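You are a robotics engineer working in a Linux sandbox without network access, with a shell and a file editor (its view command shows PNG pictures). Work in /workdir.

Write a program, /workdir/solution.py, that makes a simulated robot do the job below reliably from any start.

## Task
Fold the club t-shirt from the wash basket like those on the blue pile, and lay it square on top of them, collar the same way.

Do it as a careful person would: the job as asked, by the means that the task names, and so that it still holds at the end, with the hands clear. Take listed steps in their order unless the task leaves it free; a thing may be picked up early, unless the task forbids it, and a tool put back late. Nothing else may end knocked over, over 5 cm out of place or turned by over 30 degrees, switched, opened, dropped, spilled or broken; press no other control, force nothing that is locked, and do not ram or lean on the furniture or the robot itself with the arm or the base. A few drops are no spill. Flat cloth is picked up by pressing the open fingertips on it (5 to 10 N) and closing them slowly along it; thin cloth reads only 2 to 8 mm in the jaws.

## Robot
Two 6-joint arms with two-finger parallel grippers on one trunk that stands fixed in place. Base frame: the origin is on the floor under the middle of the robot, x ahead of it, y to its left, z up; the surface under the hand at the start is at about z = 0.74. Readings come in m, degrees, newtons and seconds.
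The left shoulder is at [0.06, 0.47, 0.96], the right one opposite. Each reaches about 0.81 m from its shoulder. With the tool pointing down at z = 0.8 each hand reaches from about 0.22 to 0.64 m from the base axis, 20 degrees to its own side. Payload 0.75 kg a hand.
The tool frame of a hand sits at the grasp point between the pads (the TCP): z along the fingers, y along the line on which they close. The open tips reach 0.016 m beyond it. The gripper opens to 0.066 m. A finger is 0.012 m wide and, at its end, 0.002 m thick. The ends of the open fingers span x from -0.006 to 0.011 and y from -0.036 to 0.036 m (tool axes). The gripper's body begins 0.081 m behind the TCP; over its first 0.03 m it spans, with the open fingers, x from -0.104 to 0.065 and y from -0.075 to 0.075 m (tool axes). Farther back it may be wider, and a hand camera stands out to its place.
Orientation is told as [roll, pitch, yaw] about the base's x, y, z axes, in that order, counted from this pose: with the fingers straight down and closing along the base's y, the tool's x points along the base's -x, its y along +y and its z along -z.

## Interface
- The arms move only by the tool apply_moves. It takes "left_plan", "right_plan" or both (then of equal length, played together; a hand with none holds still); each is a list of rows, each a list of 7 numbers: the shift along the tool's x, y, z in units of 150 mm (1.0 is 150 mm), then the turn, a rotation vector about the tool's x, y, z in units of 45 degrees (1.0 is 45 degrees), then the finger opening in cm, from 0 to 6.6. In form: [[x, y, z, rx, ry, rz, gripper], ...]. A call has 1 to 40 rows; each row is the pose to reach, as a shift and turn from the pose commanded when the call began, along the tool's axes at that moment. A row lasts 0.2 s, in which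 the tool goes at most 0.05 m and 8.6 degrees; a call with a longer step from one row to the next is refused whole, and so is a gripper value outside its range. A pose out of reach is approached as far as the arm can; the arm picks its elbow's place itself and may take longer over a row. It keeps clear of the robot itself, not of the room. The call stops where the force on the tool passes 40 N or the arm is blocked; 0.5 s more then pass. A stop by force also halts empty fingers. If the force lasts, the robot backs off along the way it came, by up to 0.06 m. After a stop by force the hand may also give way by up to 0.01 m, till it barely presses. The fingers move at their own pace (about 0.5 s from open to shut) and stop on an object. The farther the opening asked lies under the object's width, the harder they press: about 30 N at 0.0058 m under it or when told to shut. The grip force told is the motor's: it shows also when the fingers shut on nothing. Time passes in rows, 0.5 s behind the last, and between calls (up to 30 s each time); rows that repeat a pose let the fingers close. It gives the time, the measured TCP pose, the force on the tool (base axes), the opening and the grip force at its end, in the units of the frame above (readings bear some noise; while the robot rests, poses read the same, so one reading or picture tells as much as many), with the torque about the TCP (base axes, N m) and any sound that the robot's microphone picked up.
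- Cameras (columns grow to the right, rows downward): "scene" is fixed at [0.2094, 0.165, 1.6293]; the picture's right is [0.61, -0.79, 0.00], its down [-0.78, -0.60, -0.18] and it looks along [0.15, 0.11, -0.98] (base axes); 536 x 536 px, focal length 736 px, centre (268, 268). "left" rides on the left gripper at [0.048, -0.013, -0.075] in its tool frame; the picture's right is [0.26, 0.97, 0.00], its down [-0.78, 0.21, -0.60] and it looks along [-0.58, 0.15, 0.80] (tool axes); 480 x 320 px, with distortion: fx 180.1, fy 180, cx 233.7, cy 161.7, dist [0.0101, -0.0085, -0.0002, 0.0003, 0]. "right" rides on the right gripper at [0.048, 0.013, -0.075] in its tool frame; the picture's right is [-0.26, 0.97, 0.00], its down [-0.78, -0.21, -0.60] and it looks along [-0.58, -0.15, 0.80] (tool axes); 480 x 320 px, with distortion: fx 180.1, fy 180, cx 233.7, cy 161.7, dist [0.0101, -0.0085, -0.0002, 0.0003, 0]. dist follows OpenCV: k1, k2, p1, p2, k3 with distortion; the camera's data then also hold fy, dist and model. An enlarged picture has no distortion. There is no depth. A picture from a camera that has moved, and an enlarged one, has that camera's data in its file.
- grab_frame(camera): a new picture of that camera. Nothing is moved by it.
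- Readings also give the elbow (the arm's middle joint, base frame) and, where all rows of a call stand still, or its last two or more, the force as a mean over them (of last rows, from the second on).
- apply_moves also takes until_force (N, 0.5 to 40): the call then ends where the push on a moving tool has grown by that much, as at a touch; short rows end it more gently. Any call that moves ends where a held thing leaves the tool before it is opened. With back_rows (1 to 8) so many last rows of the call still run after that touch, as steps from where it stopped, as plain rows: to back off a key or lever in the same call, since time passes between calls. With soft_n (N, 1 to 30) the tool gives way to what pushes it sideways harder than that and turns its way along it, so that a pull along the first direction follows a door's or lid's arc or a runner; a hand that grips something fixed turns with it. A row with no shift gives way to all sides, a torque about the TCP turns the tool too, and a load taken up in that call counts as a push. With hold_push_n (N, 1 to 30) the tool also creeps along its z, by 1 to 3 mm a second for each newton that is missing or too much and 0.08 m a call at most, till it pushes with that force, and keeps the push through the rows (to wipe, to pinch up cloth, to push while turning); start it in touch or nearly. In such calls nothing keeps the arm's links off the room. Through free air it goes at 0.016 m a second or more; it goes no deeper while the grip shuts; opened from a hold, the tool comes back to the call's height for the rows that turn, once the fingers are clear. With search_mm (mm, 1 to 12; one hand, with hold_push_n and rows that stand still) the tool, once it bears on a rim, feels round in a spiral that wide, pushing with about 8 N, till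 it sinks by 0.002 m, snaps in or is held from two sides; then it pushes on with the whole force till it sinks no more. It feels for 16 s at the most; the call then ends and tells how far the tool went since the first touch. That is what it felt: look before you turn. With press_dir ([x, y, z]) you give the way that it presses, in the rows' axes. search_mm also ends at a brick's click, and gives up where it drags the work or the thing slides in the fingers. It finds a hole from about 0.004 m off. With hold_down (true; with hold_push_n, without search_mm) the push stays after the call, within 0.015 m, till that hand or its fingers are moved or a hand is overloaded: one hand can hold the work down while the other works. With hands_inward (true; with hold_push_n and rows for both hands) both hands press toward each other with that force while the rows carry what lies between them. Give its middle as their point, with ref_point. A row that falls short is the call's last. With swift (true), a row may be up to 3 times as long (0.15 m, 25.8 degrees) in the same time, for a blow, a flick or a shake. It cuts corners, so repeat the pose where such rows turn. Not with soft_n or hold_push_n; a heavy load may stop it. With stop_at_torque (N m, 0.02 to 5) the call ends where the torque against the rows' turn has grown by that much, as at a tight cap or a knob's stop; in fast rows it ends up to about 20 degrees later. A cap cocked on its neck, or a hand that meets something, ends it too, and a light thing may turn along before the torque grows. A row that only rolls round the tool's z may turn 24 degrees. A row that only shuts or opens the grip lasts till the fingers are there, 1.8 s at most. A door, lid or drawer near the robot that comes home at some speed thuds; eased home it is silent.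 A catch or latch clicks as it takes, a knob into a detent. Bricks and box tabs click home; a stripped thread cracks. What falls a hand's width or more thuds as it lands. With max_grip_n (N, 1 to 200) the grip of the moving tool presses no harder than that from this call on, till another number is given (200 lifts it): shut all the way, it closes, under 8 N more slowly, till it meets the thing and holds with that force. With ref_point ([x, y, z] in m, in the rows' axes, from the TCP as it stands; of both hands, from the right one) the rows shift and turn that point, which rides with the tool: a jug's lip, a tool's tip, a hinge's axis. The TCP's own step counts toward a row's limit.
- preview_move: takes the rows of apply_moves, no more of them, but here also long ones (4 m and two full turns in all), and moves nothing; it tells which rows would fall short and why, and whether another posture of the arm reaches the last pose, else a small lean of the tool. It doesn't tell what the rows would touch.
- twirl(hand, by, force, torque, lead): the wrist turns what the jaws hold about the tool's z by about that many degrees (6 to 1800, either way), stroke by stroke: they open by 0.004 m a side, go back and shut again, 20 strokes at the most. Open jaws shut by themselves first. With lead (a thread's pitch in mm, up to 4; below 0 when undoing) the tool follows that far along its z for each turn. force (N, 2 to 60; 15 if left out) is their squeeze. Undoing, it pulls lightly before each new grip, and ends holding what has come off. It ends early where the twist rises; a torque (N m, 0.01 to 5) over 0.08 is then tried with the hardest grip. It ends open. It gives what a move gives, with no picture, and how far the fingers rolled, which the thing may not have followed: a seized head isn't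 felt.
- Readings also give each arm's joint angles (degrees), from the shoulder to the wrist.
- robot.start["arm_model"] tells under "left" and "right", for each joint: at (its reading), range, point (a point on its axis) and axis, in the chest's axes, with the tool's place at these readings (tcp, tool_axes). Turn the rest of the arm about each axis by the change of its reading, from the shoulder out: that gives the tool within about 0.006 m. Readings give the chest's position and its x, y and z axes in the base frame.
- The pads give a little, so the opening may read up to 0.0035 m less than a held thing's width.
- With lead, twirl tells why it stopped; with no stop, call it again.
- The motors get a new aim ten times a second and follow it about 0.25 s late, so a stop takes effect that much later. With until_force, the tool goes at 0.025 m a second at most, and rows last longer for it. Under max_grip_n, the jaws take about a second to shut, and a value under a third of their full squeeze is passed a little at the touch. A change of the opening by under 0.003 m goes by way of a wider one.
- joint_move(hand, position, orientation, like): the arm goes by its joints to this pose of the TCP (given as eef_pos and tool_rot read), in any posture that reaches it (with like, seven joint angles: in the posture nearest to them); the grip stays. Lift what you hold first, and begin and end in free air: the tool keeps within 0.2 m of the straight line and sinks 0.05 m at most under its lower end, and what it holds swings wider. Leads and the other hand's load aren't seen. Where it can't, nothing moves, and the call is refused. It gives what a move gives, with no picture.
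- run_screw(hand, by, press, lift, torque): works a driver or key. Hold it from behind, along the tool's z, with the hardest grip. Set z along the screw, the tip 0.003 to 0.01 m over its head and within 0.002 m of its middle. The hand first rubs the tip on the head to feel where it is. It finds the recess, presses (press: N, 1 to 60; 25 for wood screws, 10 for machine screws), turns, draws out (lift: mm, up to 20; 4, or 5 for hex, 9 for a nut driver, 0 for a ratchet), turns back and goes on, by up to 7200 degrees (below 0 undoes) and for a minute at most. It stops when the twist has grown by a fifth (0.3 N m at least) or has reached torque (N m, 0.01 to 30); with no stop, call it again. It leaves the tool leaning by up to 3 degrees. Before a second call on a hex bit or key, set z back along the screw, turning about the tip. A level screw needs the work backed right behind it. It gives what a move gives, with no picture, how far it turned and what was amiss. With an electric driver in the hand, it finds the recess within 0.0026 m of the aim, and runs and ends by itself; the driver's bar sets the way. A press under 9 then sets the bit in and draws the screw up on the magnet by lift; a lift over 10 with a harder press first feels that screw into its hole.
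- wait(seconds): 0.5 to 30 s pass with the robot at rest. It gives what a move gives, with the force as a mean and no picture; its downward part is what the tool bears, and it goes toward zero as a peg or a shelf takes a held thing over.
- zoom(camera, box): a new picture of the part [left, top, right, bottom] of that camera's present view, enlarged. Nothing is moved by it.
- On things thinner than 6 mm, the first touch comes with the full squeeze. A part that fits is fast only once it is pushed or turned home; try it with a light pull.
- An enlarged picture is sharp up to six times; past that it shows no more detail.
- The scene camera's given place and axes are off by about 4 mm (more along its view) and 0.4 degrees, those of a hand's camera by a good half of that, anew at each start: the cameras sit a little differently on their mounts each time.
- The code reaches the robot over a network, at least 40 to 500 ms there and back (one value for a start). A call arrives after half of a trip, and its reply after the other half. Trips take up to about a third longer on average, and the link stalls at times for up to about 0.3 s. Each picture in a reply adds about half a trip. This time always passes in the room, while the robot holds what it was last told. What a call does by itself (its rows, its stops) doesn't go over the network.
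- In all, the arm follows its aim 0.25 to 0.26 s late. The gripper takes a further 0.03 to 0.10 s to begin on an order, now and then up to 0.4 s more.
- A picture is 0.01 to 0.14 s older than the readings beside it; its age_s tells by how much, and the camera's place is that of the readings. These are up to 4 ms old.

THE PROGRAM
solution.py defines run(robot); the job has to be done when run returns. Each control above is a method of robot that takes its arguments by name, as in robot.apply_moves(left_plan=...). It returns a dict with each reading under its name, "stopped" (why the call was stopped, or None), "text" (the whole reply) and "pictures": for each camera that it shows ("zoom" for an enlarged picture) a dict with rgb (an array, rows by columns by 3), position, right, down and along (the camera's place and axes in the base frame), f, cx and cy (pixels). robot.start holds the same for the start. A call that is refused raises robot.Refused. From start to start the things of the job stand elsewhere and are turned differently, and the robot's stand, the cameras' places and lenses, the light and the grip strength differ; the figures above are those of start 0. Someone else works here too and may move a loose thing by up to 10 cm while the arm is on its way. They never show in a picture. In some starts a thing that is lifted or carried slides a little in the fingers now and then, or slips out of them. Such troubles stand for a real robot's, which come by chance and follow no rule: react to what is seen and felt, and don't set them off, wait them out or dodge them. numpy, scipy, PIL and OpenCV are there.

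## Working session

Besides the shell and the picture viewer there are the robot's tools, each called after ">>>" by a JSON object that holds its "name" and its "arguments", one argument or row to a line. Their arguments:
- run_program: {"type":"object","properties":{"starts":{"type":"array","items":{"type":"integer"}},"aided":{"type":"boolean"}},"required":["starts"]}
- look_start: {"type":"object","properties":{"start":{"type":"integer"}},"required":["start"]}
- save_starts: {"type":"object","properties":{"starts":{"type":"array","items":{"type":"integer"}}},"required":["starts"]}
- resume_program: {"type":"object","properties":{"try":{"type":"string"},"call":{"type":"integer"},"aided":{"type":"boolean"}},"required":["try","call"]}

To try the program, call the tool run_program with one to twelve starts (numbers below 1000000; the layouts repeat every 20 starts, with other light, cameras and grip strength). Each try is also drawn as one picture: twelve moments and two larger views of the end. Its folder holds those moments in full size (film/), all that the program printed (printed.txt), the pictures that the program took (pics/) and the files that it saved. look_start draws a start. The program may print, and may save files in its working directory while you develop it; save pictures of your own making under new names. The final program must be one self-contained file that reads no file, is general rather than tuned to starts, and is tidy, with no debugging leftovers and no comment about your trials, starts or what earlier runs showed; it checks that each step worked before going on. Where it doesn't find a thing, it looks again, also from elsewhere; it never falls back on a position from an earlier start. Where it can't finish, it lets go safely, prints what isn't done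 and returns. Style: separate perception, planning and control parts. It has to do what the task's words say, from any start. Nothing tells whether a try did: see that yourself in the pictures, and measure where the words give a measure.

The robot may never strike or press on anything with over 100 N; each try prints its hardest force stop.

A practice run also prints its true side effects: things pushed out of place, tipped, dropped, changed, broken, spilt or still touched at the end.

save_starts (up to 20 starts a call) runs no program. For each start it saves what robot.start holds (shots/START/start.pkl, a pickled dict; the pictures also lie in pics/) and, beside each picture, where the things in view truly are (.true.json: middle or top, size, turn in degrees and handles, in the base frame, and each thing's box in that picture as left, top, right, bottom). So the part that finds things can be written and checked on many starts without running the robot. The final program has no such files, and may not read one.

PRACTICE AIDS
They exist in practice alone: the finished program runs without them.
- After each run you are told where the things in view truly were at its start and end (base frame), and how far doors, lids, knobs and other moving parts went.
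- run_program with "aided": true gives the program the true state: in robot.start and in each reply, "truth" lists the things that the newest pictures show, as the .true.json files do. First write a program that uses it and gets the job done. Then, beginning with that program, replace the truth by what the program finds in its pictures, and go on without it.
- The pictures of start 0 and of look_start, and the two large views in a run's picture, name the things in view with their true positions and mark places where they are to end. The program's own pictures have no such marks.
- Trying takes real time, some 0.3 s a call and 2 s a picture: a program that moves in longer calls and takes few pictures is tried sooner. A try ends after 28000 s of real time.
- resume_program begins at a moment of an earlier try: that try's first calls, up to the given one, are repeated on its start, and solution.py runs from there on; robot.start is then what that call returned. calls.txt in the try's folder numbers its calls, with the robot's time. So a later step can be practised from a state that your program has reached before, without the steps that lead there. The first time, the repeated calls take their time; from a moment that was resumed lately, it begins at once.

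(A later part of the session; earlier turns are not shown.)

```bash
cd /workdir && cat src/c_planning.py
```

```text
# =============================================================================
# Planning
# =============================================================================

OPEN, SHUT = 6.6, 0.0


class OutOfReach(Setback):
    pass


class Pose(NamedTuple):
    """Place, axes and finger opening (cm) of a hand; as a goal, None keeps a value."""
    p: np.ndarray = None
    axes: np.ndarray = None
    opening: float = None


class Grip(NamedTuple):
    """Where and how to pinch: the fingers close square to `yaw`, give or take `slack`.

    They press with `force` on cloth that lies `height` over the table, and should gather `bulk`.
    """
    xy: np.ndarray
    yaw: float
    opening: float = 3.6
    slack: int = 40
    tilt: float = 0.0
    roll: float = 0.0
    force: float = 6.0
    height: float = 0.0
    bulk: float = 0.001


class Move(NamedTuple):
    """A way to open the shirt further or to fold it: its kind, and the grips from left to right."""
    name: str
    grips: tuple
    way: int = -1


class Kinematics:
    """What one arm can reach."""

    UPPER_ARM, FOREARM, HAND, ELBOW_OFFSET = 0.3059, 0.300, 0.1997, 11.25
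    RANGE = np.array([[-175, 175], [-104, 70], [20, 178], [-120, 120], [8, 126], [-175, 175]])
    BODY = np.array([[x, y, z] for z in (-0.08, -0.12)
                     for x, y in ((0, 0.075), (0, -0.075), (-0.104, 0), (0.08, 0.03), (0.08, -0.03))])

    def __init__(self, hand):
        self.shoulder = np.array([0.06, 0.47 if hand == 'left' else -0.47, 0.96])
        self.wall = np.inf

    def azimuth(self, p):
        return bearing(p[:2] - self.shoulder[:2])

    def radius(self, p):
        return length(p[:2] - self.shoulder[:2])

    def sag(self, p):
        """How far the hand stays under its aim while the arm rises or draws in."""
        return 0.062 * self.radius(p) - 0.008

    def pose(self, q, opening=None):
        waist = turn(UP, q[0])
        upper = waist @ turn([0, 1, 0], q[1] + self.ELBOW_OFFSET)
        fore = waist @ turn([0, 1, 0], q[1] + q[2])
        axes = fore @ turn(UP, q[3]) @ turn([0, 1, 0], q[4]) @ turn(UP, q[5])
        links = self.UPPER_ARM * upper + self.FOREARM * fore + self.HAND * axes
        return Pose(self.shoulder + links @ UP, axes, opening)

    def joints(self, p, axes):
        wrist = p - self.HAND * axes[:, 2] - self.shoulder
        span, a, b = length(wrist), self.UPPER_ARM, self.FOREARM
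        if not 0.1 < span < a + b - 0.002:
            return None
        pitch = bearing([wrist[2], length(wrist[:2])])
        upper = pitch - np.degrees(np.arccos((a * a + span ** 2 - b * b) / (2 * a * span)))
        fore = pitch + np.degrees(np.arccos((b * b + span ** 2 - a * a) / (2 * b * span)))
        m = (turn(UP, bearing(wrist)) @ turn([0, 1, 0], fore)).T @ axes
        upper -= self.ELBOW_OFFSET
        return np.array([bearing(wrist), upper, fore - upper, bearing(m[:2, 2]),
                         bearing([m[2, 2], length(m[:2, 2])]), bearing([-m[2, 0], m[2, 1]])])

    def allows(self, p, axes, spare=3):
        q = self.joints(p, axes)
        return q is not None and np.all(q > self.RANGE[:, 0] + spare * np.array([1, 1, 2, 3, 2, 1])) \
            and np.all(q < self.RANGE[:, 1] - spare * np.array([1, 1, 1, 3, 1, 1]))

    def clear(self, p, axes):
        """Whether the gripper's body keeps off the robot's stand and the wall."""
        x, _, z = (p + self.BODY @ axes.T).T
        return not np.any((x < 0.19) & (z < TABLE_Z + 0.12)) and max(x.max(), p[0]) < self.wall

    def lean(self, p, axes):
        """These axes, leant no more than it takes to reach the point."""
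        if self.allows(p, axes):
            return axes
        azimuth = self.azimuth(p)
        tilts = [t for t in range(-40, 150, 3) if self.allows(p, pointing(azimuth, t))]
        if tilts:
            pivot = np.cross(axes[:, 2], pointing(azimuth, np.median(tilts))[:, 2])
            for degrees in range(130):
                if self.allows(p, turn(pivot, degrees) @ axes):
                    return turn(pivot, degrees) @ axes
        raise OutOfReach(f'{p.round(2)} is out of reach')

    def level(self, p, yaw, slack=0, tilt=0.0, roll=0.0):
        """Axes whose closing line is level but for the roll, as near to the yaw and tilt as the reach allows."""
        options = [(d, t) for d in range(-slack, slack + 1, 5) for t in range(-42, 43, 2)]
        for d, t in sorted(options, key=lambda o: 2 * o[0] ** 2 + (o[1] - tilt) ** 2):
            axes = pointing(yaw + d, t, roll)
            if self.allows(p, axes, 6) and self.allows(p + 0.05 * UP, axes, 5) and self.clear(p, axes):
                return axes
        raise OutOfReach(f'{p.round(2)} is out of reach')

    def outward(self, xy, yaw):
        """Of the two yaws with the same closing line, the one that faces away from the shoulder."""
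        return self.azimuth(xy) + wrap(yaw - self.azimuth(xy), 180)

    def grip_axes(self, grip):
        return self.level(at(grip.xy, 0.016), grip.yaw, grip.slack, grip.tilt, grip.roll)

    def line(self, start, goal, count):
        """So many poses along the straight line to the goal."""
        p, axes, opening = (old if new is None else new for old, new in zip(start, goal))
        swing = Rotation.from_matrix(start.axes.T @ self.lean(p, axes)).as_rotvec()
        poses = []
        for share in np.arange(1, count + 1) / count:
            point = start.p + share * (p - start.p)
            turned = start.axes @ cv2.Rodrigues(share * swing)[0]
            poses.append(Pose(point, self.lean(point, turned), opening))
        return poses

    def sweep(self, start, goal, step, degrees):
        """Poses along an even motion of the joints to the goal."""
        first, last = self.joints(start.p, self.lean(*start[:2])), self.joints(*goal[:2])
        opening = start.opening if goal.opening is None else goal.opening
        for count in range(1, 80):
            poses = [self.pose(q, opening) for q in np.linspace(first, last, count + 1)[1:]]
            if coarseness([start] + poses, step, degrees) <= 1:
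                return poses
        raise OutOfReach('no smooth way leads there')


def coarseness(poses, step, degrees):
    return max(max(length(b.p - a.p) / step, angle_between(a.axes, b.axes) / degrees)
               for a, b in zip(poses, poses[1:]))


def tip_drop(axes, opening):
    """How far the lowest point of the fingertips lies under the grasp point."""
    tips = [[x, y * opening / 200, 0.016] for x in (-0.006, 0.006) for y in (-1, 1)]
    return -np.min(tips @ axes[2])


REST = {'left': Pose(at((0.25, 0.60), 0.33), pointing(30), 3.6),
        'right': Pose(at((0.30, -0.45), 0.36), pointing(0), OPEN)}
BETWEEN_HANDS = (0.4, -0.03)
OVERVIEW_JOINTS = (76, -19, 32, 0, 106, 142)


def lookout_joints(kinematics, xy):
    """Joints that hold the right camera high, seeing across the table between open fingers."""
    return np.clip(kinematics.azimuth(np.array([0.5, xy[1]])) + 13, -35, 55), -14, 32, 0, 97, 163


def both(left_xy, toward, span, left_height, right_height=None, roll=0.0):
    """Poses of two hands that hold cloth between them, `toward` leading from left to right."""
    right_height = left_height if right_height is None else right_height
    right_xy = left_xy + np.sqrt(span ** 2 - (right_height - left_height) ** 2) * heading(toward)
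    return (Pose(at(left_xy, left_height), pointing(toward, 15, roll)),
            Pose(at(right_xy, right_height), pointing(toward + 180, 15, -roll)))


def flaws(folded, pile):
    """What is amiss with a folded shirt, each as a share of what can be let pass."""
    if folded.emblem is None:
        return {'emblem not on top': np.inf}
    along, aside = np.abs(folded.emblem.xy - EMBLEM)
    found = {'wrong width': abs(folded.wide - pile.wide) / 0.017,
             'collar off the middle': aside / 0.016,
             'collar off the end': along / 0.02,
             'askew': abs(folded.emblem.yaw) / 7,
             'wrinkled': folded.wrinkled / 2e-4,
             'sticking out': folded.bulge / 0.013}
    if folded.long < Planner.SHORTEST_STRIP:
        found.update({'wrong length': abs(folded.long - pile.long) / 0.018, 'not square': folded.dent / 0.016})
    return found


class Planner:
    """Chooses grips and paths from what has been seen; it moves nothing."""

    DRAG_BEARING, LAY_BEARING, STRIP_BEARING = 100, -77, -100
    TUCK, SHORTEST_STRIP = 0.092, 0.29
    THICK_END = np.array([-0.062, 0.0])
    BASKET_WALL = (-BASKET_SIZE[0] / 2 + 0.002, 0.0)

    def __init__(self, left, right, table):
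        self.left, self.right, self.table = left, right, table
        left.wall = right.wall = table.near + 0.59
        self.work_y = min(table.left - 0.03, 0.12)
        self.parking = Place(np.array([table.near + 0.465, -0.65]), 0.0)

    def pinchable(self, kinematics, grip):
        """The grip, drawn in a little if it is too near the table's edge; None if it can't be made."""
        xy = np.array([max(grip.xy[0], self.table.near + 0.018), min(grip.xy[1], self.table.left - 0.018)])
        try:
            kinematics.grip_axes(grip._replace(xy=xy))
        except OutOfReach:
            return None
        return grip._replace(xy=xy) if length(xy - grip.xy) < 0.035 else None

    def basket_route(self, basket, goal):
        """The hand that takes the basket's near wall next, and the places it slides it through."""
        handover = Place(np.array([0.46, 0.0]), 0.0)
        is_left, goes_left = (p.to_table(self.BASKET_WALL)[1] > 0.055 for p in (basket, goal))
        if is_left or goes_left and length(basket.xy - handover.xy) < 0.08:
            return 'left', [goal if goes_left else handover]
        end = handover if goes_left else goal
        lane = [Place(np.array([self.parking.xy[0] - nearer, y]), 0.0) for nearer, y in ((0.09, -0.1), (0.0, -0.265))
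                if (basket.xy[1] - y) * (end.xy[1] - y) < -nearer / 3]
        return 'right', sorted(lane, key=lambda place: abs(place.xy[1] - basket.xy[1])) + [end]

    def grip_pair(self, left_xy, right_xy, opening=3.6, slack=70):
        if left_xy is None or right_xy is None:
            return None
        toward = bearing(right_xy - left_xy)
        grips = (self.pinchable(self.left, Grip(left_xy, toward, opening, slack)),
                 self.pinchable(self.right, Grip(right_xy, toward + 180, opening, slack)))
        return grips if -170 < toward < -10 and all(grips) else None

    def spreading_moves(self, lie, drawn_out, smoothings):
        """The moves that can be made on the shirt as it lies, the most promising first.

        The more often it was laid out anew to smooth it, the less smooth it has to be for the fold.
        """
        cloth = lie.cloth
        flatness = lie.score + 5 * cloth.area
        sides = [] if flatness < 0.8 or cloth.area < 0.06 else \
            sorted((1, -1), key=lambda side: -(lie.sleeve(side) + lie.flank(side) - lie.folded(side)))
        moves = [Move('fold', self.fold_grips(lie))] if flatness > 1.655 - 0.04 * smoothings else []
        moves += [Move('side', self.grip_pair(lie.hem_corner(side), lie.free_shoulder(side)),
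                       side if lie.face_up else -side) for side in sides]
        moves += [Move('ends', self.grip_pair(lie.hem_corner(side), lie.cuff_across(side))) for side in sides]
        if drawn_out:
            first = cloth.tip(heading(self.DRAG_BEARING))
            last = cloth.edge.points[length(cloth.edge.points - first).argmax()]
            if length(last - first) > 0.39:
                moves.append(Move('ends', self.grip_pair(cloth.behind(first), cloth.behind(last))))
        trailing = 35 if drawn_out is False else self.DRAG_BEARING + 180
        points = [lie.hem_corner(side) for side in sides]
        points += [cloth.behind(tip) for tip in cloth.corners(heading(trailing))]
        for xy in (xy for xy in points if xy is not None):
            grip = Grip(xy, self.right.outward(xy, bearing(cloth.inward(xy))), 3.6, slack=60)
            moves.append(Move('drag', (self.pinchable(self.right, grip),)))
        return [move for move in moves if move.grips and all(move.grips)]

    def drag_path(self, hanging, pile):
        """From where that much cloth hangs free, down a slope that draws it out on the table."""
        end = np.array([self.table.near + 0.12, min(self.table.left - 0.06, 0.11)])
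        starts = np.array([(0.64, -0.39),
                           (self.table.near + 0.2, max(pile.place.xy[1] + 0.21, -0.6))])
        start = starts[length(starts - end).argmax()]
        end = start + min(length(end - start), hanging / 0.62) * unit(end - start)
        top, bottom = at(start, hanging + 0.08), at(end, 0.03)
        return [Pose(top, self.right.lean(top, pointing(self.right.azimuth(top)))), Pose(top - 0.06 * UP),
                Pose(bottom, self.right.lean(bottom, pointing(bearing(end - start))))]

    def lay_path(self, move, span):
        """Lift the cloth until it hangs free, then lay it out away from the robot or toward it."""
        y, sideways = self.work_y - 0.03, 0.0
        if move.name == 'side':
            span, hanging, last = np.clip(0.371, span + 0.012, span + 0.03), np.array([0.31, 0.38]), -93
        else:
            span, hanging, last = span + 0.012, np.array([0.31, 0.31]), -75
            y, sideways = min(y, 0.06), 0.05
        if move.way > 0:
            (start, first), (end, last) = (0.22, -90), (0.56, -73)
        else:
            farthest = min(self.table.near + 0.54, 0.73)
            start, first = 0.61, bearing([farthest - 0.61, -span])
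            end = max(self.table.near + 0.035, 0.24)
        return [both(np.array([0.41, y]), -80, span, 0.25),
                both(np.array([start + 0.06 * move.way, y + sideways]), first, span, *hanging + 0.07),
                both(np.array([start, y + sideways]), first, span, *hanging + 0.025),
                both(np.array([end, y]), last, span, 0.03)]

    def fold_grips(self, lie):
        """The ends of the near fold line, if the shirt lies front up and flat enough to fold."""
        flat = lie.face_up and lie.spill < 0.05 and lie.folded(-1) < 0.3 and lie.sleeve(-1) > 0.4 \
            and min(lie.collar(), lie.shoulder(-1), lie.flank(-1), lie.hem(-1)) > 0.5
        if not flat:
            return None
        return self.grip_pair(lie.bottom(-1).to_table([HEM_X + 0.018, -0.082]),
                              lie.top.to_table([-0.035, -0.085]), 4.0, slack=15)

    def thirds_path(self, span):
        """Lay the far third down going out, then the middle over it and the near third coming back."""
        end = Place(np.array([0.33, 0.0]), self.STRIP_BEARING)
        stops = [((0.018, -0.025), 0.38, 0.395, 0), ((0.018, -0.015), 0.294, 0.338, 0),
                 ((0.008, 0.265), 0.183, 0.199, 0), ((0.005, 0.185), 0.146, 0.162, 5),
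                 ((0.003, 0.10), 0.089, 0.103, 10), ((0.0, 0.0), 0.032, 0.035, 10)]
        return [both(np.array([0.38, 0.02]), self.LAY_BEARING, span, 0.2)] + \
            [both(end.to_table(xy), end.yaw, span, *rest) for xy, *rest in stops]

    def cross_fold(self, strip, pile):
        """Grips and path that raise a line across the strip and lay it down over the part below it.

        The hem is turned under first, so that the fold in half needs no lift that would open the sides.
        """
        if strip.long > SHIRT_LENGTH - self.TUCK / 2:
            line, opening, onward = strip.place.shifted(self.TUCK - strip.long / 2), 5.0, -0.035
            stops = [(0.015, 0.07, 1), (0.035, 0.115, 1), (-0.01, 0.094, 0.8),
                     (-0.05, 0.068, 0.5), (min(line.xy[1] - 0.048, -0.085), 0.036, 0.3)]
        else:
            line, opening, onward = strip.neck.shifted(-X['chest']), 4.2, X['onward']
            stops = X['stops']
        half, yaw = strip.wide / 2 - 0.019, line.yaw + 90

        def pose(kinematics, y, tilt, x, height, rising, roll=0):
            xy = line.to_table([x, y])
            return Pose(at(xy, height + rising * kinematics.sag(xy)), pointing(yaw, tilt, roll))

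        grips = [Grip(line.to_table([0, y]), yaw, opening, 60, tilt) for y, tilt in ((-half, 25), (half, -20))]
        path = [(pose(self.left, -half, 35, *stop), pose(self.right, half, -20, *stop)) for stop in stops]
        return grips, path, onward * line.axes[0]

    def waiting_place(self, pile):
        """Where the folded shirt is out of the basket's way."""
        xy = max(self.table.near + 0.135, 0.36), max(pile.place.xy[1] + 0.245, -0.5)
        return Place(np.array(xy), pile.place.yaw)

    def waiting_route(self, packet, pile):
        start, goal = packet.place, self.waiting_place(pile)
        return [start, Place(np.array([0.43, (start.xy[1] + goal.xy[1]) / 2]), (start.yaw + goal.yaw) / 2), goal]

    def launch_route(self, packet, pile, slack):
        """The places through which the folded shirt is slid up to the pile's collar; none if it is there."""
        goal = pile.place.shifted((pile.long + packet.long) / 2 + 0.025)
        while self.right.radius(goal.to_table(self.THICK_END)) > 0.688 and goal.xy[1] < -0.5:
            goal = Place(goal.xy + [0, 0.003], goal.yaw - 0.3)
        ahead, aside = np.abs(goal.to_own(packet.place.xy))
        if max(ahead / 0.025, aside / 0.015, abs(packet.place.yaw - goal.yaw) / 5) < slack \
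                and self.pinchable(self.right, self.stack_grip(packet)):
            return []
        corner = [Place(np.array([goal.xy[0], packet.place.xy[1]]), goal.yaw)] if aside > 0.1 else []
        return [packet.place, *corner, goal]

    def shove_path(self, places):
        """Poses of the open right hand that take the folded shirt through the places, by its thick end."""
        places, options = [place.shifted(*self.THICK_END) for place in places], []
        for askew in (*range(-40, 41, 10), *range(140, 221, 10)):
            try:
                axes = [self.right.level(at(p.xy, 0.02), p.yaw + askew) for p in places]
            except OutOfReach:
                continue
            rolls = [self.right.joints(at(p.xy, 0.02), a)[5] for p, a in zip(places, axes)]
            if np.abs(np.diff(rolls)).max() < 150:
                options.append((sum(1 + a[2, 2] for a in axes) + 0.003 * abs(wrap(askew, 180)), axes))
        if not options:
            raise OutOfReach('the folded shirt is out of reach')
        axes = min(options, key=lambda option: option[0])[1]
        return [Pose(at(p.xy, tip_drop(a, OPEN)), a, OPEN) for p, a in zip(places, axes)]

    @staticmethod
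    def stack_grip(packet):
        """The middle of the fold edge, with the fingers leaning so that the outer one scoops it up."""
        return Grip(packet.place.to_table([X['inside'] - packet.long / 2, 0]), packet.place.yaw - 90, X['open'], 10,
                    roll=X['roll'], force=X['force'], bulk=0.003)

    def stack_path(self, packet, pile, axes):
        """Draw the folded shirt by its fold edge over the pile's collar and down on its far end."""
        start = pile.place.to_own(self.stack_grip(packet).xy)
        end = X['end'] - packet.long / 2
        swing = -0.25 * start[1]
        H = X['h']
        stops = [(start[0] - 0.008, 0.5 * start[1], H[0], 1), (0.09, 0.6 * swing, H[1], 1),
                 (0.017, swing, H[2], 1), (end + 0.048, 0.6 * swing, H[3], 0.5),
                 (end, 0.2 * swing, H[4], 0.25), (end, 0.2 * swing, H[5], 0.25)]
        axes = turn(UP, pile.place.yaw - packet.place.yaw) @ axes
        poses = []
        for x, y, height, rising in stops:
            xy = pile.place.to_table([x, y])
            poses.append(Pose(at(xy, height + rising * self.right.sag(xy)), axes))
        return poses

    def retrieving_grip(self, loose, pile):
        """Where to pinch the shirt that lies on the pile, or with the part `loose` beside it."""
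        cells = [] if loose is None else loose.cells[~pile.holds(loose.cells, 0.055)][::25]
        for xy in sorted(cells, key=lambda xy: length(xy - loose.centre)):
            grip = Grip(xy, self.right.azimuth(xy), 4.5)
            if self.right.radius(xy) < 0.7 and self.pinchable(self.right, grip):
                return grip
        return Grip(pile.place.xy, self.right.azimuth(pile.place.xy), 4.5, height=PILE + 0.012)

    def retrieving_path(self, pile):
        """Lift the shirt free of the pile and heap it up out of the basket's way."""
        xy = self.waiting_place(pile).xy
        return [Pose(p, self.right.lean(p, pointing(self.right.azimuth(p))))
                for p in (at(xy, 0.5), at(xy, 0.3), at(xy + [-0.03, 0.04], 0.05))]
```

```bash
cd /workdir && cat src/d_control.py src/a_geometry.py src/z_debug.py
```

```text
# =============================================================================
# Control
# =============================================================================


class Arm:
    """One arm's last readings and the pose it was last told."""

    def __init__(self, hand, reply):
        self.hand, self.kinematics = hand, Kinematics(hand)
        self.read(reply)
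        self.told = Pose(self.p + 0.006 * UP, TOOL_DOWN, OPEN)
        self.table_offset = 0.002

    def read(self, reply):
        self.p = np.array(reply[f'{self.hand}_eef_pos'])
        turned = Rotation.from_euler('xyz', reply[f'{self.hand}_tool_rot'], degrees=True)
        self.axes = turned.as_matrix() @ TOOL_DOWN
        self.gap = reply[f'{self.hand}_finger_gap']
        self.force = np.array(reply[f'{self.hand}_ft_force'])

    @property
    def lag(self):
        return self.p - self.told.p

    @property
    def holding(self):
        return self.told.opening == SHUT and self.gap > 0.0007

    def row(self, pose):
        shift = self.told.axes.T @ (pose.p - self.told.p) / 0.15
        swing = Rotation.from_matrix(self.told.axes.T @ pose.axes).as_rotvec(degrees=True) / 45
        return [float(value) for value in (*shift, *swing, pose.opening)]

    def raised(self, height, xy=(0, 0)):
        return Pose(self.told.p + [*xy, height])


class Hands:
    """Moves the arms, takes the pictures, and checks each grip."""

    def __init__(self, robot):
        self.robot = robot
        self.left, self.right = Arm('left', robot.start), Arm('right', robot.start)
        self.arms = self.left, self.right

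    @property
    def span(self):
        return length((self.left.p - self.right.p)[:2])

    def play(self, paths, swift=False):
        """Run one pose a row for each arm. A call that ends early is a setback."""
        count = max(len(path) for path in paths.values())
        paths = {arm: path + path[-1:] * (count - len(path)) for arm, path in paths.items()}
        for first in range(0, count, 40):
            chunks = {arm: path[first:first + 40] for arm, path in paths.items()}
            plans = {f'{arm.hand}_plan': [arm.row(pose) for pose in chunk] for arm, chunk in chunks.items()}
            t0 = _time.time()  #DBG
            try:
                reply = self.robot.apply_moves(swift=swift, **plans)
            except self.robot.Refused as refusal:
                raise Setback(f'a move was refused: {refusal}') from refusal
            trouble = reply['stopped'] or 'out of reach' in reply['text'] and 'a pose was out of reach'
            for arm in self.arms:
                arm.read(reply)
            for arm, chunk in chunks.items():
                opening = SHUT if arm.gap < 0.012 else min(100 * arm.gap, OPEN)
                arm.told = Pose(arm.p, arm.axes, opening) if trouble else chunk[-1]
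                log(f"  {reply['clock']:.1f} {arm.hand[0]} {chunk[-1].p} e{((arm.p - chunk[-1].p) * 1000).round().astype(int)} F{arm.force.round().astype(int)} tilt {np.degrees(np.arccos(-arm.told.axes[2, 2].clip(-1, 1))):.0f} gap {arm.gap * 1000:.1f} q{np.delete(reply[arm.hand + '_joint angles'], 2).round().astype(int)} t{_time.time() - t0:.0f}")  #DBG
            _dbg['clock'] = reply['clock']; _dbg['calls'] = _dbg.get('calls', 0) + 1  #DBG
            if trouble: log('TEXT', [l for l in reply['text'].splitlines() if not l.startswith(('left_', 'right_', 'chest', 'clock', 'truth'))])  #DBG
            if reply['stopped'] or trouble and any(length(arm.p - chunk[-1].p) > 0.025 for arm, chunk in chunks.items()):
                raise Setback(trouble)

    def move(self, goals, step=0.04):
        """Go in straight lines through the goals, of which each arm has the same number."""
        paths = {arm: [arm.told] for arm in goals}
        for leg in zip(*goals.values()):
            count = 1
            while True:
                lines = {arm: arm.kinematics.line(paths[arm][-1], goal, count)
                         for arm, goal in zip(goals, leg)}
                excess = max(coarseness(paths[arm][-1:] + lines[arm], step, 8.0) for arm in goals)
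                if excess <= 1:
                    break
                if count > 60:
                    raise OutOfReach('no smooth way leads there')
                count = max(count + 1, int(count * excess))
            for arm in goals:
                paths[arm] += lines[arm]
        self.play({arm: path[1:] for arm, path in paths.items()})

    def move_both(self, pairs, step=0.04):
        self.move(dict(zip(self.arms, zip(*pairs))), step)

    def travel(self, goals):
        """Take empty hands quickly through free air, drawn in on the way where need be."""
        paths = {}
        for arm, goal in goals.items():
            kinematics = arm.kinematics
            goal = goal._replace(axes=kinematics.lean(goal.p, goal.axes))
            if coarseness([arm.told, goal], 0.002, 0.5) < 1 and goal.opening == arm.told.opening:
                continue
            path = kinematics.sweep(arm.told, goal, 0.10, 18)
            floor = min(arm.told.p[2], goal.p[2], TABLE_Z + 0.16) - 0.015
            if any(pose.p[2] < floor or not kinematics.clear(*pose[:2]) for pose in path[:-1]):
                q = kinematics.joints(*path[len(path) // 2][:2])
                via = kinematics.pose((q[0], -5, 95, 0, 90, q[5]), goal.opening)
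                path = kinematics.sweep(arm.told, via, 0.10, 18) + kinematics.sweep(via, goal, 0.10, 18)
            paths[arm] = path
        if paths:
            self.play(paths, swift=True)

    def pause(self):
        """Let the arms come to rest."""
        self.robot.wait(seconds=0.6)

    def view(self, camera, box=None):
        reply = self.robot.grab_frame(camera=camera) if box is None else self.robot.zoom(camera=camera, box=box)
        picture = reply['pictures'][camera if box is None else 'zoom']
        note_truth(reply)  #DBG
        if camera == 'scene':
            return View(picture)
        return View(picture, camera, getattr(self, camera).told.opening)

    def hover(self, spots, above):
        """Bring each hand to that height over its spot, coming down last so that it lags little."""
        self.travel({arm: spot._replace(p=spot.p + (above + 0.07) * UP) for arm, spot in spots.items()})
        self.move({arm: [spot._replace(p=spot.p + above * UP)] for arm, spot in spots.items()})

    def press(self, points, force=6.0):
        """Lower the hovering hands onto the points until the fingertips bear on what is there."""
        sag = {arm: arm.lag[2] for arm in points}

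        def over(arm, height):
            return Pose(points[arm] - [*arm.lag[:2], sag[arm]] + height * UP)

        self.move({arm: [over(arm, arm.p[2] - p[2]), over(arm, 0.016)] for arm, p in points.items()}, 0.03)
        free = {arm: arm.force[2] for arm in points}
        self.move({arm: [over(arm, arm.table_offset - 0.002)] for arm in points}, 0.012)
        for _ in range(8):
            light = [arm for arm in points if arm.force[2] - free[arm] < force - 2.5]
            if not light:
                break
            self.move({arm: [arm.raised(-0.0028)] for arm in light})
        else:
            raise Setback('the fingers met nothing')
        excess = {arm: arm.force[2] - free[arm] - force for arm in points}
        if max(excess.values()) > 3:
            self.move({arm: [arm.raised(excess[arm] / 2500)] for arm in points if excess[arm] > 3})

    def pinch(self, grips, cloth):
        """Pinch up cloth at the grips, each corrected by a close look from the hand itself."""
        spots = {}
        for arm, grip in grips.items():
            axes = arm.kinematics.grip_axes(grip)
            spots[arm] = Pose(at(grip.xy, grip.height + tip_drop(axes, grip.opening)), axes, grip.opening)
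        self.hover(spots, 0.035 + cloth.cover.thickness)
        points = {}
        for arm, grip in grips.items():
            shift, misfit = shift_seen(self.view(arm.hand), cloth, grip.xy)
            log('shift', arm.hand, shift, round(float(misfit), 3))  #DBG
            if misfit > 0.2:
                raise Setback('the shirt is not where it was seen')
            points[arm] = spots[arm].p + [*shift, 0]
        self.press(points, max(grip.force for grip in grips.values()))
        self.move({arm: [Pose(opening=SHUT)] for arm in grips})
        for arm, grip in grips.items():
            if arm.gap < grip.bulk:
                deeper = arm.raised(-0.0015 if arm.force[2] < grip.force + 2 else 0.0)
                self.move({arm: [deeper._replace(opening=grip.opening + 0.6), Pose(opening=SHUT)]})
            arm.table_offset = np.clip(arm.p[2] - points[arm][2], -0.006, 0.008)
        if not all(arm.holding for arm in grips):
            raise Setback('a pinch came up empty')
        return [points[arm] - spots[arm].p for arm in grips]

    def release(self, arms, opening=5.0, apart=0.0, onward=(0, 0)):
        """Open the hands, brush the pinched cloth over by moving onward, and lift them off, drawing apart."""
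        away = apart * unit((self.left.told.p - self.right.told.p)[:2])
        self.move({arm: [Pose(opening=opening), arm.raised(0.004, onward),
                         arm.raised(0.12, onward + (away if arm is self.left else -away))] for arm in arms})

    def put_down(self, arm):
        """Lower what the hand may still hold onto the table, and lift the hand clear."""
        other = self.left if arm is self.right else self.right
        if arm.holding and arm.p[2] > TABLE_Z + 0.14:
            if not other.holding:
                self.travel({other: REST[other.hand]})
            self.move({arm: [Pose(at(arm.p if other.holding else BETWEEN_HANDS, 0.04))]})
        if arm.p[2] <= TABLE_Z + 0.14:
            self.move({arm: [arm.raised(0.01)]})
            self.release([arm], max(arm.told.opening, 4.0))

    def drag(self, arm, path):
        """Hang what the hand holds at the head of the path and draw it out along the rest."""
        if arm.told.p[2] < TABLE_Z + 0.25:
            self.move({arm: [Pose(at(arm.told.p, 0.25))]}, 0.048)
        self.play({arm: arm.kinematics.sweep(arm.told, path[0], 0.048, 8.3)})
        self.move({arm: path[1:]}, 0.045)
        self.release([arm], 6.0)

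    def lay(self, path, step=0.04, opening=5.0, apart=0.03, onward=(0, 0)):
        """Hang what both hands hold at the head of the path and lay it down along the rest."""
        self.move_both(path[:2])
        self.move_both(path[2:], step)
        self.release(self.arms, opening, apart, onward)

    def bear_on(self, spot):
        """Press the open right hand on the folded shirt."""
        self.hover({self.right: spot}, 0.05)
        self.press({self.right: spot.p + 0.013 * UP})

    def shove(self, path):
        """Slide what the right hand bears on, at the head of the path, along the rest."""
        arm = self.right
        offset, lag = arm.told.p - path[0].p, arm.lag
        self.move({arm: [pose._replace(p=pose.p + offset) for pose in path[1:]]}, 0.03)
        short = (lag - arm.lag)[:2]
        self.move({arm: [arm.raised(0.0, short), arm.raised(0.11, short)]})
"""Fold the t-shirt from the wash basket and lay it on the pile.

The basket is slid aside and the shirt is drawn out, spread face up, folded in
thirds and in half with both hands, and dragged onto the pile; the basket goes
back to its place. The file has five parts: geometry, perception, planning,
control and the job itself.
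"""
from copy import copy
from typing import NamedTuple

import cv2
import numpy as np
from scipy import ndimage
from scipy.optimize import least_squares
from scipy.spatial import cKDTree
from scipy.spatial.transform import Rotation

# =============================================================================
# Geometry (metres and degrees; heights count from the table top)
# =============================================================================

TABLE_Z = 0.74
UP = np.array([0.0, 0.0, 1.0])
TOOL_DOWN = np.diag([-1.0, 1.0, -1.0])


class Setback(Exception):
    """A step did not work out; the job looks again and carries on from there."""


def length(v):
    return np.linalg.norm(v, axis=-1)


def unit(v):
    v = np.asarray(v, float)
    return v / np.maximum(length(v), 1e-9)[..., None]


def heading(degrees):
    return np.array([np.cos(np.radians(degrees)), np.sin(np.radians(degrees))])


def bearing(v):
    return float(np.degrees(np.arctan2(v[1], v[0])))


def wrap(degrees, period=360):
    return (degrees + period / 2) % period - period / 2


def at(xy, height):
    return np.array([xy[0], xy[1], TABLE_Z + height])


def turn(axis, degrees):
    return cv2.Rodrigues(unit(axis) * np.radians(degrees))[0]


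def pointing(yaw, tilt=0.0, roll=0.0):
    """Tool axes with the fingers closing square to `yaw`, tilted toward it and rolled to its left."""
    return turn(UP, yaw) @ turn([1, 0, 0], roll) @ turn([0, -1, 0], tilt) @ TOOL_DOWN


def depth_in(corners, points):
    """How far inside the polygon each point lies; negative outside it."""
    ring = np.float32(corners)
    return np.array([cv2.pointPolygonTest(ring, tuple(p), True) for p in np.atleast_2d(points).tolist()])


def angle_between(a, b):
    return np.degrees(np.arccos(np.clip((np.sum(a * b) - 1) / 2, -1, 1)))


class Place(NamedTuple):
    """A point on the table with a direction: own x along it, own y to its left."""
    xy: np.ndarray
    yaw: float

    @property
    def axes(self):
        return np.array([heading(self.yaw), heading(self.yaw + 90)])

    def to_table(self, points):
        return self.xy + np.asarray(points) @ self.axes

    def to_own(self, points):
        return (np.asarray(points) - self.xy) @ self.axes.T

    def mirror(self, points):
        return self.to_table(self.to_own(points) * [1, -1])

    def shifted(self, x, y=0.0):
        return Place(self.to_table([x, y]), self.yaw)
import time as _time
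_dbg = {'file': None, 'n': 0}
np.set_printoptions(precision=3, suppress=True, linewidth=250, legacy='1.25')
def log(*a):
    if _dbg['file'] is None: _dbg['file'] = open('log.txt', 'w')
    print(*a, file=_dbg['file'], flush=True)
def lie_text(l):
    f = lambda g: f'{g(-1):.1f}/{g(1):.1f}'
    return f'sc {l.score:.2f}={l.parts[0]:.2f}-{l.parts[1]:.2f} sp {l.spill:.2f} yaw {l.place.yaw:.0f} up {int(l.face_up)} A {l.cloth.area:.3f}|co {l.collar():.1f} sh {f(l.shoulder)} sl {f(l.sleeve)}|fl {f(l.flank)} he {f(l.hem)}'
def draw(view, patch, cloth=None, shapes=(), marks=(), text='', h=0.004):
    c, seen = view.top(patch, h)
    im = np.ascontiguousarray((215 * np.clip(c, 0, 1.2) ** 0.8 * (0.45 + 0.55 * seen[..., None])).clip(0, 255).astype(np.uint8)[::-1, ::-1])
    px = lambda p: (int(round(im.shape[1] - 1 - (p[1] - patch.low[1]) / patch.cell)), int(round(im.shape[0] - 1 - (p[0] - patch.low[0]) / patch.cell)))
    if cloth is not None:
        for p in cloth.edge.points: cv2.circle(im, px(p), 0, (0, 255, 0), -1)
    for s in shapes:
        for p in s: cv2.circle(im, px(p), 1, (255, 0, 0), -1)
    for k, p in enumerate(marks): cv2.circle(im, px(p), 4, ((255, 255, 0), (255, 0, 255))[k % 2], 2)
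    for k, t in enumerate(text.split('|')):
        cv2.putText(im, t, (2, 11 + 12 * k), 0, 0.38, (255, 255, 255), 3); cv2.putText(im, t, (2, 11 + 12 * k), 0, 0.38, (0, 0, 0), 1)
    return im
def show(name, *a, **k):
    _dbg['n'] += 1
    cv2.imwrite(f"d{_dbg['n']:03d}_{name}.png", draw(*a, **k)[..., ::-1])
WORK = Patch((0.17, -0.52), (0.77, 0.18), 0.0025)
import pickle as _pickle, os as _os, copy as _copy
def note_truth(reply):
    for t in reply.get('truth') or []:
        if t['name'].startswith('blue club'): _dbg['truth'] = t
def truth_text():
    t = _dbg.get('truth')
    return f"TRUE {t['own_corners']} neck {t['neck']} top {t['top_z']} box {[c[:2] for c in t.get('corners', [])]}" if t else ''
def label_truth(im, patch):
    t = _dbg.get('truth')
    if t:
        for n, p in zip(('H0', 'H1', 'S2', 'S3', 'N'), t['own_corners'] + [t['neck']]):
            q = (int(im.shape[1] - 1 - (p[1] - patch.low[1]) / patch.cell), int(im.shape[0] - 1 - (p[0] - patch.low[0]) / patch.cell))
            cv2.circle(im, q, 2, (0, 0, 0), -1); cv2.putText(im, n, (q[0] + 3, q[1] - 2), 0, 0.36, (0, 0, 0), 1)
def show(name, view, patch, *a, **k):
    _dbg['n'] += 1
    im = draw(view, patch, *a, **k)
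    if name not in ('close', 'basket', 'pile'): label_truth(im, patch)
    cv2.imwrite(f"d{_dbg['n']:03d}_{name}.png", im[..., ::-1])
def dump(name, view, table):
    d = dict(view.__dict__); d['colour'] = np.float16(d['colour'])
    _pickle.dump(dict(view=d, table=table._asdict(), truth=_dbg.get('truth')), open(f"d{_dbg['n']:03d}_{name}.pkl", 'wb'))
def show_lie(job, lie, move):
    act = move.name.upper() + (f'{move.way:+d}' if move.name == 'side' else '')
    log('LIE', act, lie_text(lie), truth_text())
    show('lie', lie.cloth.view, WORK, None, [lie.outline.points[::2]], [g.xy for g in move.grips], f'|{act} {lie.score:.2f} A {lie.cloth.area:.3f} up {int(lie.face_up)}')
    dump('lie', lie.cloth.view, job.table)
def show_folded(name, view, f, other=None):
    em = f.emblem and f'{((f.emblem.xy - EMBLEM) * 1000).round().astype(int)} {f.emblem.yaw:.0f}'
    text = f'|{name} {f.place.xy} {f.place.yaw:.1f}|L {f.long:.3f} W {f.wide:.3f} b {f.bulge:.3f} d {f.dent:.3f}|em {em} wr {f.wrinkled * 1e4:.1f}'
    log('FOLDED', text, truth_text() if name != 'pile' else '')
    r = 0.26 if name == 'strip' else 0.182
    show(name, view, Patch(f.place.xy - [r, r * 16 / 13], f.place.xy + [r - 1e-6, r * 16 / 13 - 1e-6], r / 130), f.cloth, [g.neck.to_table(g.outline.points) for g in (f, other) if g], [], text, f.cloth.cover.thickness)
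    dump(name, view, _dbg['job'].table)
def show_pair(view, packet, pile):
    own = pile.place.to_own(packet.place.xy)
    log('NOTE', f'rel {(own * 1000).round().astype(int)} {packet.place.yaw - pile.place.yaw:.1f}'); log(truth_text())
    c = (packet.place.xy + pile.place.xy) / 2
    show('pair', view, Patch(c - [.26, .32], c + [.26 - 1e-6, .32 - 1e-6], .002), None, [g.neck.to_table(g.outline.points) for g in (packet, pile)], [], f'|{own} {packet.place.yaw - pile.place.yaw:.1f}', .02)
    dump('pair', view, _dbg['job'].table)
X = dict(@X@)
LOOSE = @LOOSE@
STOP_BEFORE = @STOP@
MAX_CLOCK = @CLOCK@
RESUME = @RESUME@
def _plain(v):
    if isinstance(v, Place): return ('Place', v.xy, v.yaw)
    if isinstance(v, Table): return ('Table', v._asdict())
    if isinstance(v, Folded): return ('Folded', {k: _plain(x) for k, x in v.__dict__.items() if k != 'cloth'})
    return v
def _unplain(v):
    if isinstance(v, tuple) and v and isinstance(v[0], str):
        if v[0] == 'Place': return Place(*v[1:])
        if v[0] == 'Table': return Table(v[1]['near'], v[1]['left'])
        if v[0] == 'Folded':
            f = Folded.__new__(Folded); f.__dict__.update({k: _unplain(x) for k, x in v[1].items()}); return f
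    return v
def dbg_step(job, step):
    clock = _dbg.get('clock', 0); _dbg['job'] = job
    log(f'STEP {step.__name__} at {clock}')
    st = {k: _plain(v) for k, v in job.__dict__.items() if k not in ('hands', 'plan')}
    _dbg.setdefault('states', []).append((clock, step.__name__, st, [(tuple(a.told), a.table_offset) for a in job.hands.arms]))
    _pickle.dump(_dbg['states'], open('states.pkl', 'wb'))
    return step.__name__ in STOP_BEFORE or clock > MAX_CLOCK
def dbg_watch(hands, path):
    for pair in path:
        hands.move_both([pair], 0.03)
        for c in ('right', 'scene'): note_truth(hands.robot.grab_frame(camera=c))
        t = _dbg['truth']; log('   W', t['own_corners'], t['neck'])
    return path[-1:] * 2 + [[p._replace(p=p.p - 0.001 * UP) for p in path[-1]]]
def dbg_side(hands):
    if 'side' not in _dbg:
        k = hands.left.kinematics; p = at((0.26, -0.05), 0.22)
        hands.travel({hands.left: Pose(p, pointing(k.azimuth(p), 14), OPEN)}); hands.pause()
        v = hands.view('left'); c = _dbg['job'].pile.place
        _dbg['side'] = v.box_around(c.to_table([(-.15, -.15), (.33, .2), (-.15, .2), (.33, -.15)]))
        b = _dbg['side']; d = min(12, b[1]); _dbg['side'] = [b[0], b[1] - d, b[2], b[3] - d]
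    hands.robot.zoom(camera='left', box=_dbg['side'])
def dbg_transfer(hands, path, shift):
    dbg_side(hands)
    for pose in path[:-1]:
        hands.move({hands.right: [pose._replace(p=pose.p + shift)]}); dbg_side(hands)
    return path[-1:]
def dbg_resume(job):
    if not RESUME: return None
    clock = job.hands.robot.start['clock']
    c, name, st, arms = min(_pickle.load(open(RESUME + '/states.pkl', 'rb')), key=lambda s: abs(s[0] - clock))
    log('resumed', clock, c, name); _dbg['clock'] = clock
    job.__dict__.update({k: _unplain(v) for k, v in st.items()})
    for a, (told, off) in zip(job.hands.arms, arms): a.told, a.table_offset = Pose(*told), off
    job.plan = Planner(job.hands.left.kinematics, job.hands.right.kinematics, job.table); _dbg['job'] = job
    if not isinstance(job.pile.emblem, Place):
        job.pile.__dict__.pop('neck'); job.pile.emblem = Place(EMBLEM, 0.0); job.pile.thickness = PILE
        job.shirt_yaw, job.folds, job.cross_folds = job.packet_yaw or -100, 1, 2 * (name == 'turn_packet')
    return getattr(job, {'halve': 'fold_across', 'turn_packet': 'fold_across'}.get(name, name))
```

```bash
cd /workdir && grep -v '^  [0-9]' runs/060_start223/log.txt | cut -c1-330; ls runs/060_start223 runs/060_start223/pics
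```

```text
resumed 171.1 171.1 fold_across
STEP fold_across at 171.1
register [ 3.  -0.8 -1.5] own [2.3 1.6 2. ] {'near': (100, 0.0, 0.001), 'left': (131, -0.0, 0.001), 'far': (116, -0.0, 0.001)} [-0.018  0.     0.014]
FOLDED |strip [ 0.366 -0.212] -99.9|L 0.438 W 0.173 b 0.004 d 0.011|em [ 1 -4] 1 wr 0.0 TRUE [[0.418, -0.008, 0.742], [0.39, 0.0, 0.742], [0.408, -0.347, 0.751], [0.294, -0.307, 0.741]] neck [0.332, -0.412, 0.742] top 0.761 box [[0.414, -0.42], [0.475, -0.005], [0.327, 0.015], [0.252, -0.393]]
NOTE fine
shift left [ 0.004 -0.   ] 0.016
shift right [ 0.002 -0.002] 0.0
STEP fold_across at 194.1
register [ 3.  -0.6 -2.1] own [2.1 1.6 2.6] {'near': (104, 0.0, 0.0), 'left': (132, -0.0, 0.001), 'far': (116, -0.0, 0.001)} [-0.016 -0.     0.015]
FOLDED |strip [ 0.409 -0.088] -97.0|L 0.365 W 0.177 b 0.003 d 0.012|em [-1 -3] 3 wr 0.0 TRUE [[0.459, 0.008, 0.75], [0.392, 0.012, 0.746], [0.46, -0.181, 0.75], [0.344, -0.148, 0.741]] neck [0.389, -0.25, 0.742] top 0.786 box [[0.466, -0.258], [0.505, 0.072], [0.34, 0.084], [0.307, -0.236]]
NOTE fine
shift left [ 0.004 -0.004] 0.038
shift right [-0.002 -0.   ] 0.008
   W [[0.461, -0.01, 0.749], [0.388, -0.002, 0.744], [0.455, -0.154, 0.799], [0.362, -0.164, 0.741]] [0.396, -0.181, 0.743]
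   W [[0.473, -0.013, 0.751], [0.39, -0.006, 0.747], [0.473, -0.073, 0.929], [0.495, -0.096, 0.8]] [0.424, -0.087, 0.86]
   W [[0.477, -0.009, 0.749], [0.394, -0.005, 0.747], [0.488, 0.058, 0.854], [0.533, -0.01, 0.751]] [0.444, 0.028, 0.783]
   W [[0.475, -0.009, 0.748], [0.392, -0.005, 0.745], [0.476, -0.034, 0.822], [0.533, -0.014, 0.741]] [0.423, -0.027, 0.761]
   W [[0.475, -0.01, 0.749], [0.392, -0.005, 0.745], [0.47, -0.083, 0.82], [0.531, -0.053, 0.741]] [0.425, -0.083, 0.751]
   W [[0.476, -0.008, 0.749], [0.392, -0.004, 0.744], [0.471, -0.068, 0.758], [0.534, -0.053, 0.741]] [0.433, -0.087, 0.742]
STEP fold_across at 225.6
register [ 2.9 -0.8 -1.4] own [2.3 1.5 1.9] {'near': (97, 0.0, 0.0), 'left': (132, -0.0, 0.001), 'far': (112, -0.0, 0.001)} [-0.019 -0.     0.014]
FOLDED |packet [ 0.429 -0.027] -84.6|L 0.204 W 0.196 b 0.037 d 0.013|em None wr 7.0 TRUE [[0.476, -0.008, 0.749], [0.392, -0.003, 0.744], [0.465, -0.09, 0.747], [0.536, -0.062, 0.741]] neck [0.428, -0.102, 0.742] top 0.795 box [[0.347, -0.131], [0.543, -0.097], [0.497, 0.076], [0.331, 0.052]]
NOTE emblem not on top inf
STEP spread at 228.6
END 228.6 the shirt is not folded on the pile
runs/060_start223:
calls.txt
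d001_strip.pkl
d001_strip.png
d002_close.png
d003_close.png
d004_strip.pkl
d004_strip.png
d005_close.png
d006_close.png
d007_packet.pkl
d007_packet.png
film
film.png
log.txt
pics
printed.txt
solution.py
states.pkl

runs/060_start223/pics:
129_right.json
129_right.png
130_zoom.json
130_zoom.png
133_left.json
133_left.png
134_right.json
134_right.png
145_right.json
145_right.png
146_zoom.json
146_zoom.png
149_left.json
149_left.png
150_right.json
150_right.png
157_right.json
157_right.png
158_scene.json
158_scene.png
160_right.json
160_right.png
161_scene.json
161_scene.png
163_right.json
163_right.png
164_scene.json
164_scene.png
166_right.json
166_right.png
167_scene.json
167_scene.png
169_right.json
169_right.png
170_scene.json
170_scene.png
172_right.json
172_right.png
173_scene.json
173_scene.png
179_right.json
179_right.png
180_zoom.json
180_zoom.png
```

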